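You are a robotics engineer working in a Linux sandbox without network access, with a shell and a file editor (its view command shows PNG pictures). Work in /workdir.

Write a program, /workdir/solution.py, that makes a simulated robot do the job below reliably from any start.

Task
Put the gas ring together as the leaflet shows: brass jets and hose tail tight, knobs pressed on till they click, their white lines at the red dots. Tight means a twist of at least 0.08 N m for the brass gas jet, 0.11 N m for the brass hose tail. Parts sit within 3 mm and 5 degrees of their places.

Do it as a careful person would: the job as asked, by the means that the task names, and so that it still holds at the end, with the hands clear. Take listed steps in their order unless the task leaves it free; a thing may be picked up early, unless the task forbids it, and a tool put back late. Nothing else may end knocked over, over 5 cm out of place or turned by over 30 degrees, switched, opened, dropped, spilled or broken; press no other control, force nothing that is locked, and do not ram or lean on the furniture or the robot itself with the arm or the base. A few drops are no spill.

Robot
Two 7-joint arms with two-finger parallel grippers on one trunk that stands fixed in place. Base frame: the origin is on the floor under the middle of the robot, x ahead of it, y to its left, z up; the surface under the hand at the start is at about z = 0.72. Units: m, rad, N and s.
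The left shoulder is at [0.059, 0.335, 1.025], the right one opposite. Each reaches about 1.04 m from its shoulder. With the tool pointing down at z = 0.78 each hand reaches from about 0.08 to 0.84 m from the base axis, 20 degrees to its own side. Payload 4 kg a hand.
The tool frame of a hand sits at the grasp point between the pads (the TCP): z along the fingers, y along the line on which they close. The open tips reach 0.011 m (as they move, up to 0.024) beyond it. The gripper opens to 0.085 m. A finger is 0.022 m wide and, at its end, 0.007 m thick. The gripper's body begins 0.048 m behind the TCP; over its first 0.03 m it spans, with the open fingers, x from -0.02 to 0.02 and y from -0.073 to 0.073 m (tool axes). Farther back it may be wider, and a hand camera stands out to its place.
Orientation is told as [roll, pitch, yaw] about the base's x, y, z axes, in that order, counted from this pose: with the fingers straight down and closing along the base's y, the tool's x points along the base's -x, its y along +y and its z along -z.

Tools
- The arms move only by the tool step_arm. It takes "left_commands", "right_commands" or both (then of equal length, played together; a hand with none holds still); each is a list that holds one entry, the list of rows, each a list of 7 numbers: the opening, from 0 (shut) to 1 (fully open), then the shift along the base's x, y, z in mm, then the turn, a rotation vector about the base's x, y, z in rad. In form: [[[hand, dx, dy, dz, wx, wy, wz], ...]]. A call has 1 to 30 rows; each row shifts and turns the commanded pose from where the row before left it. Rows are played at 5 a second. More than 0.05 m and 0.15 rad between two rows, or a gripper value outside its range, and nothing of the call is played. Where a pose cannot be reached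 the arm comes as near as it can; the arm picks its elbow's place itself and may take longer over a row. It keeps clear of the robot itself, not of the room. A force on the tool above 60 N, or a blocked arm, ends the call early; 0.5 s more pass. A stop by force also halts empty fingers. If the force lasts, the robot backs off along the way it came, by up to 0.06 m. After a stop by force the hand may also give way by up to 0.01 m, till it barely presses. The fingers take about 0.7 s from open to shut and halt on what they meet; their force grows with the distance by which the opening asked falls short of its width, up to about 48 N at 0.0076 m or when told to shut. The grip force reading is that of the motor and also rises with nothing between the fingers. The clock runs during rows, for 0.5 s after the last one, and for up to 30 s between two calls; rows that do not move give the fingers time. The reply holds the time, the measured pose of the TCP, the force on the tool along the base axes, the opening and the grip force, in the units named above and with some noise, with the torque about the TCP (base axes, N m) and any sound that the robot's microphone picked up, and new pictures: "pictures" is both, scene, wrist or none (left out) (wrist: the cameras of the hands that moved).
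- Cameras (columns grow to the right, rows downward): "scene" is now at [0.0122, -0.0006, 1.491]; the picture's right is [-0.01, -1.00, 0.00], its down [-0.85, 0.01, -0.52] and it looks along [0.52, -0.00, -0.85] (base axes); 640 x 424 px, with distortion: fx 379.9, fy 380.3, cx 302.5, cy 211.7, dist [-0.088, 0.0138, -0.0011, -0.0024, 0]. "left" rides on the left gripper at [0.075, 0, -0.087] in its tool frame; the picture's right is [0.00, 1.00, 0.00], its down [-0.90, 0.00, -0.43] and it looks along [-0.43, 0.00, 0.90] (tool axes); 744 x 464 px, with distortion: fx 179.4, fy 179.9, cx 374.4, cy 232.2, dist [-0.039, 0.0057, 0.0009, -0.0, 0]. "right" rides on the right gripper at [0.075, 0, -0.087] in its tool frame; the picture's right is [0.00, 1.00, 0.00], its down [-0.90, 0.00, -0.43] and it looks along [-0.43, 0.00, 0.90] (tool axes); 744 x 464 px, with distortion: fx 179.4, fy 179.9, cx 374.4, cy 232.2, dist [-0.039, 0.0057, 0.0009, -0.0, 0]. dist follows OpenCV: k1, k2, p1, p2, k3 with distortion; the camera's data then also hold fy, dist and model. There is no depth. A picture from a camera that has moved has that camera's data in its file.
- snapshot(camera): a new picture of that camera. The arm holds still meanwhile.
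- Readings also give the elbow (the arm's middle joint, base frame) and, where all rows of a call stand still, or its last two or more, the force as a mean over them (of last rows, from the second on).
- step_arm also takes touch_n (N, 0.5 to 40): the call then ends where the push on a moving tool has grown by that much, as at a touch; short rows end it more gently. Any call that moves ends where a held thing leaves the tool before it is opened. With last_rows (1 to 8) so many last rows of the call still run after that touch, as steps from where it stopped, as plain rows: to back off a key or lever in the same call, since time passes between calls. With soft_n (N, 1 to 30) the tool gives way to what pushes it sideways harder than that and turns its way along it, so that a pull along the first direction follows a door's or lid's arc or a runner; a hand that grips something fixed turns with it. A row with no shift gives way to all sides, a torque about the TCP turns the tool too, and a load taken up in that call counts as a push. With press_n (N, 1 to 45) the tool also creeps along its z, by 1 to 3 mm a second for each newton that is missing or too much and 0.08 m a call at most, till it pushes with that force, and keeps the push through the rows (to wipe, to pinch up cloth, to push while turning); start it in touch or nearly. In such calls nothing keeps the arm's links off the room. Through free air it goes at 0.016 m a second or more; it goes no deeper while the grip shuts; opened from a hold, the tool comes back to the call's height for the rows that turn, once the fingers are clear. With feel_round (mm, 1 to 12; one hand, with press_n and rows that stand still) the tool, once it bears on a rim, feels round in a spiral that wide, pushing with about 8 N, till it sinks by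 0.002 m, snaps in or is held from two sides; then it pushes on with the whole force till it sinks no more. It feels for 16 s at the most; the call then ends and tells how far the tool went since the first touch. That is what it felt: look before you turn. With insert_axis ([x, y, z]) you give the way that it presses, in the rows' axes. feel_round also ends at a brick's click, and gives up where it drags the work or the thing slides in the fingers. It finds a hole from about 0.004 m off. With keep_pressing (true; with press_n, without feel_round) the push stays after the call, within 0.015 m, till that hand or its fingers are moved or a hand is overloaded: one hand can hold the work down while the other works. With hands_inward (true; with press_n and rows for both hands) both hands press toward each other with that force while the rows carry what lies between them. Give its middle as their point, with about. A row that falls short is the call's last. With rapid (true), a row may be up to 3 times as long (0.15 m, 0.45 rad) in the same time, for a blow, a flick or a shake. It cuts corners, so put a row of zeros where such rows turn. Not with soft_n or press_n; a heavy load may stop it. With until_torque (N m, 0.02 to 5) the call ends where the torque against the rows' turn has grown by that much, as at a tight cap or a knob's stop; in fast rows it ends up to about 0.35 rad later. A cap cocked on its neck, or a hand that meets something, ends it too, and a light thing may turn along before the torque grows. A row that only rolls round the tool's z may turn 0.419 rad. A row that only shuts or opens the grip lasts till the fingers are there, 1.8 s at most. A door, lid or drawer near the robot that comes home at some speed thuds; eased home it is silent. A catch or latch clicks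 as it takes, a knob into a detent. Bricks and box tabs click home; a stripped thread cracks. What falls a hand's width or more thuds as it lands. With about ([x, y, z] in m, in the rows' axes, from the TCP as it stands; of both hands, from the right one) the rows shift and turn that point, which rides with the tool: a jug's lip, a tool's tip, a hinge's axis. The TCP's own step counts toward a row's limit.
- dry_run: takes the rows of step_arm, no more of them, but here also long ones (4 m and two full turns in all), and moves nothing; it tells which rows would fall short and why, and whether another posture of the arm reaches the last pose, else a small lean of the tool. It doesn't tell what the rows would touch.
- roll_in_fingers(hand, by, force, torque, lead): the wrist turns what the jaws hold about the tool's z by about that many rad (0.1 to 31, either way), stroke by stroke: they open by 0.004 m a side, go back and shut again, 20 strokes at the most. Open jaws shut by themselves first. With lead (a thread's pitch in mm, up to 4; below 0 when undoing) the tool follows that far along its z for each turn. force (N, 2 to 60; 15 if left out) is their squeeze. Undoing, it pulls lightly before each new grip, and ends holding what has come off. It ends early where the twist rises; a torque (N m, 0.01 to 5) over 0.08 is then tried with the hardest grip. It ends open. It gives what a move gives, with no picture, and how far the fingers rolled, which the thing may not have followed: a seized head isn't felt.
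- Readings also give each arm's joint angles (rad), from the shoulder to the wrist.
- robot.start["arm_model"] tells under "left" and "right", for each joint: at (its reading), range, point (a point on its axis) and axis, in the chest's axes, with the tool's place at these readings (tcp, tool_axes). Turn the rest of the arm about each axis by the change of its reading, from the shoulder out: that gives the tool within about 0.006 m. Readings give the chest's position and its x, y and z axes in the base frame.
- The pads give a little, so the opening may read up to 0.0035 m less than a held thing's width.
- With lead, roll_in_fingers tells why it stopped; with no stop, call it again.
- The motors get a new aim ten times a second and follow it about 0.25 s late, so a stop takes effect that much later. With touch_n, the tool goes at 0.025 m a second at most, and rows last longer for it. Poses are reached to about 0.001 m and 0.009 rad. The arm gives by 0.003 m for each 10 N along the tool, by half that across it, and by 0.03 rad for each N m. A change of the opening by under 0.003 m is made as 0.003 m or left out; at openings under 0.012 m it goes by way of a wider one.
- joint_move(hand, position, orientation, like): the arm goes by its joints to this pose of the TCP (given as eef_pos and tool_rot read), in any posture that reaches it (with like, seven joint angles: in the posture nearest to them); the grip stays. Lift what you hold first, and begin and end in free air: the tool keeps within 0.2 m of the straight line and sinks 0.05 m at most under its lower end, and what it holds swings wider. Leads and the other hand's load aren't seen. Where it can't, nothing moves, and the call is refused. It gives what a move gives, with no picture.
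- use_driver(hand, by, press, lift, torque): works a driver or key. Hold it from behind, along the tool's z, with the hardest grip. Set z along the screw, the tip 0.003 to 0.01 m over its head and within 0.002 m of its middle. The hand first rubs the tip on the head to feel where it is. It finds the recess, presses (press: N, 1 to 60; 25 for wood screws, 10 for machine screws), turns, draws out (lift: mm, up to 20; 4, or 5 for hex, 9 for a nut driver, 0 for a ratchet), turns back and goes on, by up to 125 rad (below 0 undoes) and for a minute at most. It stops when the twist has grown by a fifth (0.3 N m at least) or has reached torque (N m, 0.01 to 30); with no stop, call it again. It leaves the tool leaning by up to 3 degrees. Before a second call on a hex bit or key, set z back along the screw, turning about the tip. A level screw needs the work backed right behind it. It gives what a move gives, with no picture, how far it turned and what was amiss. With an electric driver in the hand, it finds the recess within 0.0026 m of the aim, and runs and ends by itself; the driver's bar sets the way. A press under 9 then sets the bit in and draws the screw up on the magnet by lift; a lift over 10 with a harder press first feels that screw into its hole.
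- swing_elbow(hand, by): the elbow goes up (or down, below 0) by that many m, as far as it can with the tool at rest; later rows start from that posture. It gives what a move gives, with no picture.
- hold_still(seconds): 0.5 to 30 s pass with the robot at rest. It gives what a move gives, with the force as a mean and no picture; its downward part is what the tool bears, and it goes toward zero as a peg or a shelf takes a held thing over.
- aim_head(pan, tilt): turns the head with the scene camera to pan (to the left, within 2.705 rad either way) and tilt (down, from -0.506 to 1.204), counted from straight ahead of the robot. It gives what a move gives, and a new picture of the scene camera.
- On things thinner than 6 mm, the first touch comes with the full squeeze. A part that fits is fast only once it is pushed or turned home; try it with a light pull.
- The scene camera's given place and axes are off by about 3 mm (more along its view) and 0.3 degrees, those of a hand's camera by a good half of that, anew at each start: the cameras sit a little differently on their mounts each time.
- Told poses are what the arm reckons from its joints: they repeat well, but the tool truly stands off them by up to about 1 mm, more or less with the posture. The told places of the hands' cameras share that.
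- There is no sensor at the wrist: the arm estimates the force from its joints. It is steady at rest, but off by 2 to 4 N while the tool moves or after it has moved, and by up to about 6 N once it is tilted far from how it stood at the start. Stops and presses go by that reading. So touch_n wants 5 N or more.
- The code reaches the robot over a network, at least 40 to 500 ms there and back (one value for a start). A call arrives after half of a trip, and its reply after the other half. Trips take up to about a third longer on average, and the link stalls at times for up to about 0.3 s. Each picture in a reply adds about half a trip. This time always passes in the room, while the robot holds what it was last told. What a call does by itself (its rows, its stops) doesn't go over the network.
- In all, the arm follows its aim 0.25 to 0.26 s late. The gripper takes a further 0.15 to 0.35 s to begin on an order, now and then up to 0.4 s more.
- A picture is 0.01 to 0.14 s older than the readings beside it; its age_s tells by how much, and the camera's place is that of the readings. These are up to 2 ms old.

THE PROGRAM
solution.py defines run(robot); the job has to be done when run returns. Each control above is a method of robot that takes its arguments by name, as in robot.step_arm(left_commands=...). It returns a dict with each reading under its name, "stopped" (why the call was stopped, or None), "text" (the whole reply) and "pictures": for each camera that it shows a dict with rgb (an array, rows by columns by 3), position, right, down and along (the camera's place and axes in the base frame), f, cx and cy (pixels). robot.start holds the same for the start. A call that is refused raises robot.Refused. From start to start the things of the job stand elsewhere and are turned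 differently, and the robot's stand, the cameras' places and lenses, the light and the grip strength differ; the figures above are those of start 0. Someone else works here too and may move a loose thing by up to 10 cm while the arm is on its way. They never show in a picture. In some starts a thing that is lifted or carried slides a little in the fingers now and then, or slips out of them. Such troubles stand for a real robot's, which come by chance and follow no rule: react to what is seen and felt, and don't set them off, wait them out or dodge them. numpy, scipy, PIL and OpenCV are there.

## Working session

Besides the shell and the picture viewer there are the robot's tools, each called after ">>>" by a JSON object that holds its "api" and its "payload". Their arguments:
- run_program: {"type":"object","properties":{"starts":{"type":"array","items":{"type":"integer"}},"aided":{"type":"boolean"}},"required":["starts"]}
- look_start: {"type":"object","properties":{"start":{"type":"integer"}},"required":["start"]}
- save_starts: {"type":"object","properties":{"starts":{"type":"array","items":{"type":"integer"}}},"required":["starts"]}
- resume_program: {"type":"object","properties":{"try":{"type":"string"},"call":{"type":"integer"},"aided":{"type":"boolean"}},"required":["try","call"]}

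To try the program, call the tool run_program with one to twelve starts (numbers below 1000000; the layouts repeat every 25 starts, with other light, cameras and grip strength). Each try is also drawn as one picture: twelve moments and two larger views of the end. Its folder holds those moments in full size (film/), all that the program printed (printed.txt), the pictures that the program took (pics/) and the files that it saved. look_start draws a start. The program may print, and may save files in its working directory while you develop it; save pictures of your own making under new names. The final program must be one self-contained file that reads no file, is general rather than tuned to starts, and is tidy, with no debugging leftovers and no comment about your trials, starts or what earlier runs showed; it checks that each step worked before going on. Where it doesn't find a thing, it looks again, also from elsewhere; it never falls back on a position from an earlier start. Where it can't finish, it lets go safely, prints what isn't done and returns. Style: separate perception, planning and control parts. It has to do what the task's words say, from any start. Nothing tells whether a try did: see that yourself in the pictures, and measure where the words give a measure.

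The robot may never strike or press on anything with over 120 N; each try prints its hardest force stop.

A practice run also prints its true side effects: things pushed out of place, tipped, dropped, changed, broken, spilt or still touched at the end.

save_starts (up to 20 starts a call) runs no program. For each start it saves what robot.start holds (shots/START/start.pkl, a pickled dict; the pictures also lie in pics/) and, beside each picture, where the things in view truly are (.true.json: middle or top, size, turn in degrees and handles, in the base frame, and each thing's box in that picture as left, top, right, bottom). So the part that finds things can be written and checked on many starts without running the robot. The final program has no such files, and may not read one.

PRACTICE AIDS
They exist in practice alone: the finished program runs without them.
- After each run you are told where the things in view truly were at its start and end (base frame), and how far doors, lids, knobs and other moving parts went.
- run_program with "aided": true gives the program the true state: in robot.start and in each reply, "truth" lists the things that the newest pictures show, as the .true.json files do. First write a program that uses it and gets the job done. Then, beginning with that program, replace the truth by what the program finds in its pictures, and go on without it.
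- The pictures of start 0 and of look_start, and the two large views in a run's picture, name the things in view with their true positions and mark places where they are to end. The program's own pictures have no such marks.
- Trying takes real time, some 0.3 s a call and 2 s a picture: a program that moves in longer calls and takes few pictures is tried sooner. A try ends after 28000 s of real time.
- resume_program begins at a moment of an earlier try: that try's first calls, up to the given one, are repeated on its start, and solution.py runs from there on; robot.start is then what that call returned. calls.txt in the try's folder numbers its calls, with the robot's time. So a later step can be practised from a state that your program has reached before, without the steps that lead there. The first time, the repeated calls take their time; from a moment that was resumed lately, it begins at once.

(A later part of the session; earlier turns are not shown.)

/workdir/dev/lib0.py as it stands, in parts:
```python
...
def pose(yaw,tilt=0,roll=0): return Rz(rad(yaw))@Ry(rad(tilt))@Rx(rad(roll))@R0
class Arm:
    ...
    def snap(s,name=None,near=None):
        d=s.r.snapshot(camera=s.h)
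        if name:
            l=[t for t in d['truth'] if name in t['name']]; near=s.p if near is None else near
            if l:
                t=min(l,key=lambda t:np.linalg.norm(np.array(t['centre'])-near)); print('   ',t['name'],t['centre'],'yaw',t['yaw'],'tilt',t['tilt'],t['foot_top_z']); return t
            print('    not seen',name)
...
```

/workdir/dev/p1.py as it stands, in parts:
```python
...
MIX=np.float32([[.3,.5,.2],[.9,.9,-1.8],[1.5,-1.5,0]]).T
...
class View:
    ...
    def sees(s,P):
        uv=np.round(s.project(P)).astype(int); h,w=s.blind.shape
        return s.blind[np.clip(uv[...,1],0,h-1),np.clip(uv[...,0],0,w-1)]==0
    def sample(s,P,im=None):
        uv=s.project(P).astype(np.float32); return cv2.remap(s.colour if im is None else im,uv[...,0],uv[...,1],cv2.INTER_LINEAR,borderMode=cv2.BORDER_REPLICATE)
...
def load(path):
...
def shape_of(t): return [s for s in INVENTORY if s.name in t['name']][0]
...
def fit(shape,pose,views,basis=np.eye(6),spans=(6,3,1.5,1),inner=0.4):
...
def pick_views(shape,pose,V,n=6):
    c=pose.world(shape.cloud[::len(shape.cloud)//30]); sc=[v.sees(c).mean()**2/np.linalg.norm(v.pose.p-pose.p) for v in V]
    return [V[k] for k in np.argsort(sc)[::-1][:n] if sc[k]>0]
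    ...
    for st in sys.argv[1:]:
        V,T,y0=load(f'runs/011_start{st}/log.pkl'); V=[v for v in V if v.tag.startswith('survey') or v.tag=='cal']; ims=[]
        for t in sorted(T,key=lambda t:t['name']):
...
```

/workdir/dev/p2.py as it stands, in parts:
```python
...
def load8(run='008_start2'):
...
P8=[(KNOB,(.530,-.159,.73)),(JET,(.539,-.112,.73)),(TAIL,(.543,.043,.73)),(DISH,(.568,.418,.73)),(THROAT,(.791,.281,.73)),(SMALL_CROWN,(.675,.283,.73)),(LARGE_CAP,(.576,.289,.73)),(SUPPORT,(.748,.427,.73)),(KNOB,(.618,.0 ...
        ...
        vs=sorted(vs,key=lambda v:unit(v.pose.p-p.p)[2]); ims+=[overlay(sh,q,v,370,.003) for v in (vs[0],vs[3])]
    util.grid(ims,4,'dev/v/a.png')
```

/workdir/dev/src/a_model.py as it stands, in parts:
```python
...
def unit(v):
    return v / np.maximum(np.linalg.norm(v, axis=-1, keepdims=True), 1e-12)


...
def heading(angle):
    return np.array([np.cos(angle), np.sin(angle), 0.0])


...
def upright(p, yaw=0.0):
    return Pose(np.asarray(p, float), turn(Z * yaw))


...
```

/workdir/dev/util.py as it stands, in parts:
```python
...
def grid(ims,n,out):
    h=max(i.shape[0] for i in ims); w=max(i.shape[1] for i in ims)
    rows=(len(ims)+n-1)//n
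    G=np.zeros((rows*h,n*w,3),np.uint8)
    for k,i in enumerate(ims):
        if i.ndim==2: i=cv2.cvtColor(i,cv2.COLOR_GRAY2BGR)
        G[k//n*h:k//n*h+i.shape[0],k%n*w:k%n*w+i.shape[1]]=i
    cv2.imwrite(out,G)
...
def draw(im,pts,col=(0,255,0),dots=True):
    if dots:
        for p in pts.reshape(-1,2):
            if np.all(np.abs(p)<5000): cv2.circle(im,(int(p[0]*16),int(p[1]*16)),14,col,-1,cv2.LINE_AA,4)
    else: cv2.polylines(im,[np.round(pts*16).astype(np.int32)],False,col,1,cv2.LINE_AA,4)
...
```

```bash
cd /workdir && cat > dev/p3.py <<'EOF'
# (r,z) evidence maps of circles about the axis
import sys; sys.path.insert(0,'dev')
from p2 import *
inst={}
for st in (0,4,17,19):
    V,T,y0=load(f'runs/011_start{st}/log.pkl'); V=[v for v in V if v.tag.startswith('survey') or v.tag=='cal']
    for t in T:
        sh=shape_of(t)
        if t['tilt']==0:
            p=upright([*t['centre'][:2],t['foot_top_z'][0]],np.radians(t['yaw']+45)); vs=pick_views(sh,p,V,8); q,s=fit(sh,p,vs,np.eye(6)[:,[0,1,5]]); inst.setdefault(sh.name,[]).append((q,vs))
    for sg in (1,-1):
        vs=[v for v in V if v.side=='left']
        for nm,p in (('burner',[.7165,y0+sg*.097,.772]),('spindle',[.618,y0+sg*.0485,.772]),('inlet',[.775,y0,.772])):
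            p=upright(p); inst.setdefault(nm,[]).append((p,sorted(vs,key=lambda v:np.linalg.norm(v.pose.p-p.p))[:9]))
V=load8()
for sh,p in P8[2:]:
    p=upright(p,np.radians(109)); vs=pick_views(sh,p,V,10); q,s=fit(sh,p,vs,np.eye(6)[:,[0,1,5]]); inst[sh.name]+=[(q,vs)]*2
ims=[]
for nm,l in inst.items():
    sh=([s for s in INVENTORY if s.name==nm] or [None])[0]
    r0,r1,h=(0,sh.radius+.004,min(sh.height,.04)+.004) if sh else {'burner':(0,.07,.026),'spindle':(0,.02,.02),'inlet':(0,.02,.02)}[nm]
    if sh is SUPPORT: r0,h=.055,.016
    r=np.arange(r0,r1,.0003); z=np.arange(-.004,h,.0003); A=np.zeros((len(z),len(r))); N=np.zeros_like(A)+1e-9
    for q,vs in l:
        for v in vs:
            w=1/np.linalg.norm(v.pose.p-q.p)**2
            for a in np.radians(np.arange(0,360,15)):
                P=q.p+r[None,:,None]*heading(a)+z[:,None,None]*Z; n=unit(np.cross(heading(a+np.pi/2),unit(v.pose.p-P)))*0.0005
                c1,c2=v.sample(P+n),v.sample(P-n); g=np.linalg.norm(((c1-c2)/(c1+c2)*2)@MIX,axis=2); m=v.sees(P)*w; A+=m*g/(g+.15); N+=m
    A/=N; A=(A-A.min())/(A.max()-A.min()); k=(3 if r1-r0<.04 else 2)
    im=cv2.applyColorMap(cv2.resize((255*A[::-1]**1.5).astype(np.uint8),None,fx=k,fy=k,interpolation=cv2.INTER_CUBIC),cv2.COLORMAP_INFERNO)
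    pr=lambda rz:np.c_[(rz[:,0]-r0)/.0003*k+k/2,(z[-1]-rz[:,1])/.0003*k+k/2]
    if sh: util.draw(im,pr(np.r_[sh.section,sh.section[:1]]),(0,255,0),False)
    cv2.putText(im,nm,(2,12),0,.45,(255,255,255)); ims.append(im)
    mx=ndimage.maximum_filter(A,7); pk=np.argwhere((A==mx)&(A>.35)); print(nm,len(l),[(round(r[j]*1000,1).item(),round(z[i]*1000,1).item(),round(A[i,j],2).item()) for i,j in sorted(pk,key=lambda p:-A[p[0],p[1]])[:9]])
util.grid(ims,4,'dev/v/a.png')
EOF
python dev/p3.py
```

```text
22 [ 0.48 -0.33  0.01 -2.12 -0.18 -1.2   1.25 -0.95 -0.25  1.33 -1.01 -0.05] 0.11253828429212831Traceback (most recent call last):
  File "/workdir/dev/p3.py", line 17, in <module>
    p=upright(p,np.radians(109)); vs=pick_views(sh,p,V,10); q,s=fit(sh,p,vs,np.eye(6)[:,[0,1,5]]); inst[sh.name]+=[(q,vs)]*2
                                                                                                   ~~~~^^^^^^^^^
KeyError: 'hose tail'
```

```bash
cd /workdir && sed -i 's/inst\[sh.name\]+=\[(q,vs)\]\*2/inst.setdefault(sh.name,[]).extend([(q,vs)]*2)/' dev/p3.py && python dev/p3.py
```

```text
22 [ 0.48 -0.33  0.01 -2.12 -0.18 -1.2   1.25 -0.95 -0.25  1.33 -1.01 -0.05] 0.11253828429212831
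drip ring 9 [(18.6, 3.2, 1.0), (50.7, 14.0, 0.99), (45.9, 15.2, 0.68), (37.8, 3.5, 0.55), (0.0, 18.2, 0.46), (46.5, -3.7, 0.42), (2.1, 17.6, 0.41), (0.0, 13.1, 0.38), (9.9, 11.9, 0.35)]
burner throat 9 [(11.4, 38.0, 1.0), (22.5, 32.0, 0.83), (14.1, 35.0, 0.72), (0.0, 29.0, 0.7), (16.2, 37.1, 0.67), (15.9, 33.2, 0.61), (0.3, 24.2, 0.61), (3.3, 26.6, 0.6), (16.8, 0.5, 0.55)]
large flame crown 4 [(15.9, 11.6, 1.0), (30.0, 11.0, 0.76)]
large burner cap 5 [(28.8, 12.2, 1.0)]
pan support 7 [(71.8, 8.3, 1.0), (65.2, 8.6, 0.93), (64.9, 2.6, 0.91), (69.4, -2.5, 0.87)]
small flame crown 6 [(15.9, 11.9, 1.0), (15.0, 5.0, 0.86), (15.6, 2.9, 0.86), (23.4, 11.0, 0.74), (23.7, 1.7, 0.71), (22.2, -3.7, 0.71), (23.1, -0.4, 0.71), (21.6, 12.5, 0.7), (0.0, 15.8, 0.35)]
small burner cap 2 [(22.5, 13.4, 1.0)]
gas jet 8 [(9.3, 13.4, 1.0), (9.9, 1.4, 0.88), (10.5, 5.9, 0.88), (1.5, 18.2, 0.63), (0.0, 14.6, 0.56), (5.4, 21.5, 0.38)]
knob 8 [(14.7, 19.1, 1.0), (1.5, 20.3, 0.81), (15.6, -0.1, 0.52), (0.3, 14.6, 0.5)]
burner 8 [(2.4, 15.8, 1.0), (0.0, 11.9, 0.94), (57.6, 5.0, 0.61), (11.4, 11.6, 0.6), (17.4, 3.8, 0.53), (18.9, -0.1, 0.52), (62.1, 0.8, 0.5), (10.8, 2.9, 0.48), (60.3, -3.1, 0.46)]
spindle 8 [(3.0, 5.0, 1.0), (10.2, 2.3, 0.46), (11.1, -0.7, 0.45)]
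inlet 8 [(8.1, -1.0, 1.0), (2.4, 8.0, 0.85), (4.5, 3.5, 0.84), (0.0, -2.8, 0.51)]
hose tail 2 [(2.1, 35.6, 1.0), (0.0, 30.5, 0.78), (11.1, 10.7, 0.77), (5.7, 17.3, 0.72), (11.4, 2.0, 0.71), (12.0, 5.3, 0.71), (12.3, 6.5, 0.71), (6.0, 22.4, 0.69), (5.4, 25.4, 0.66)]
```

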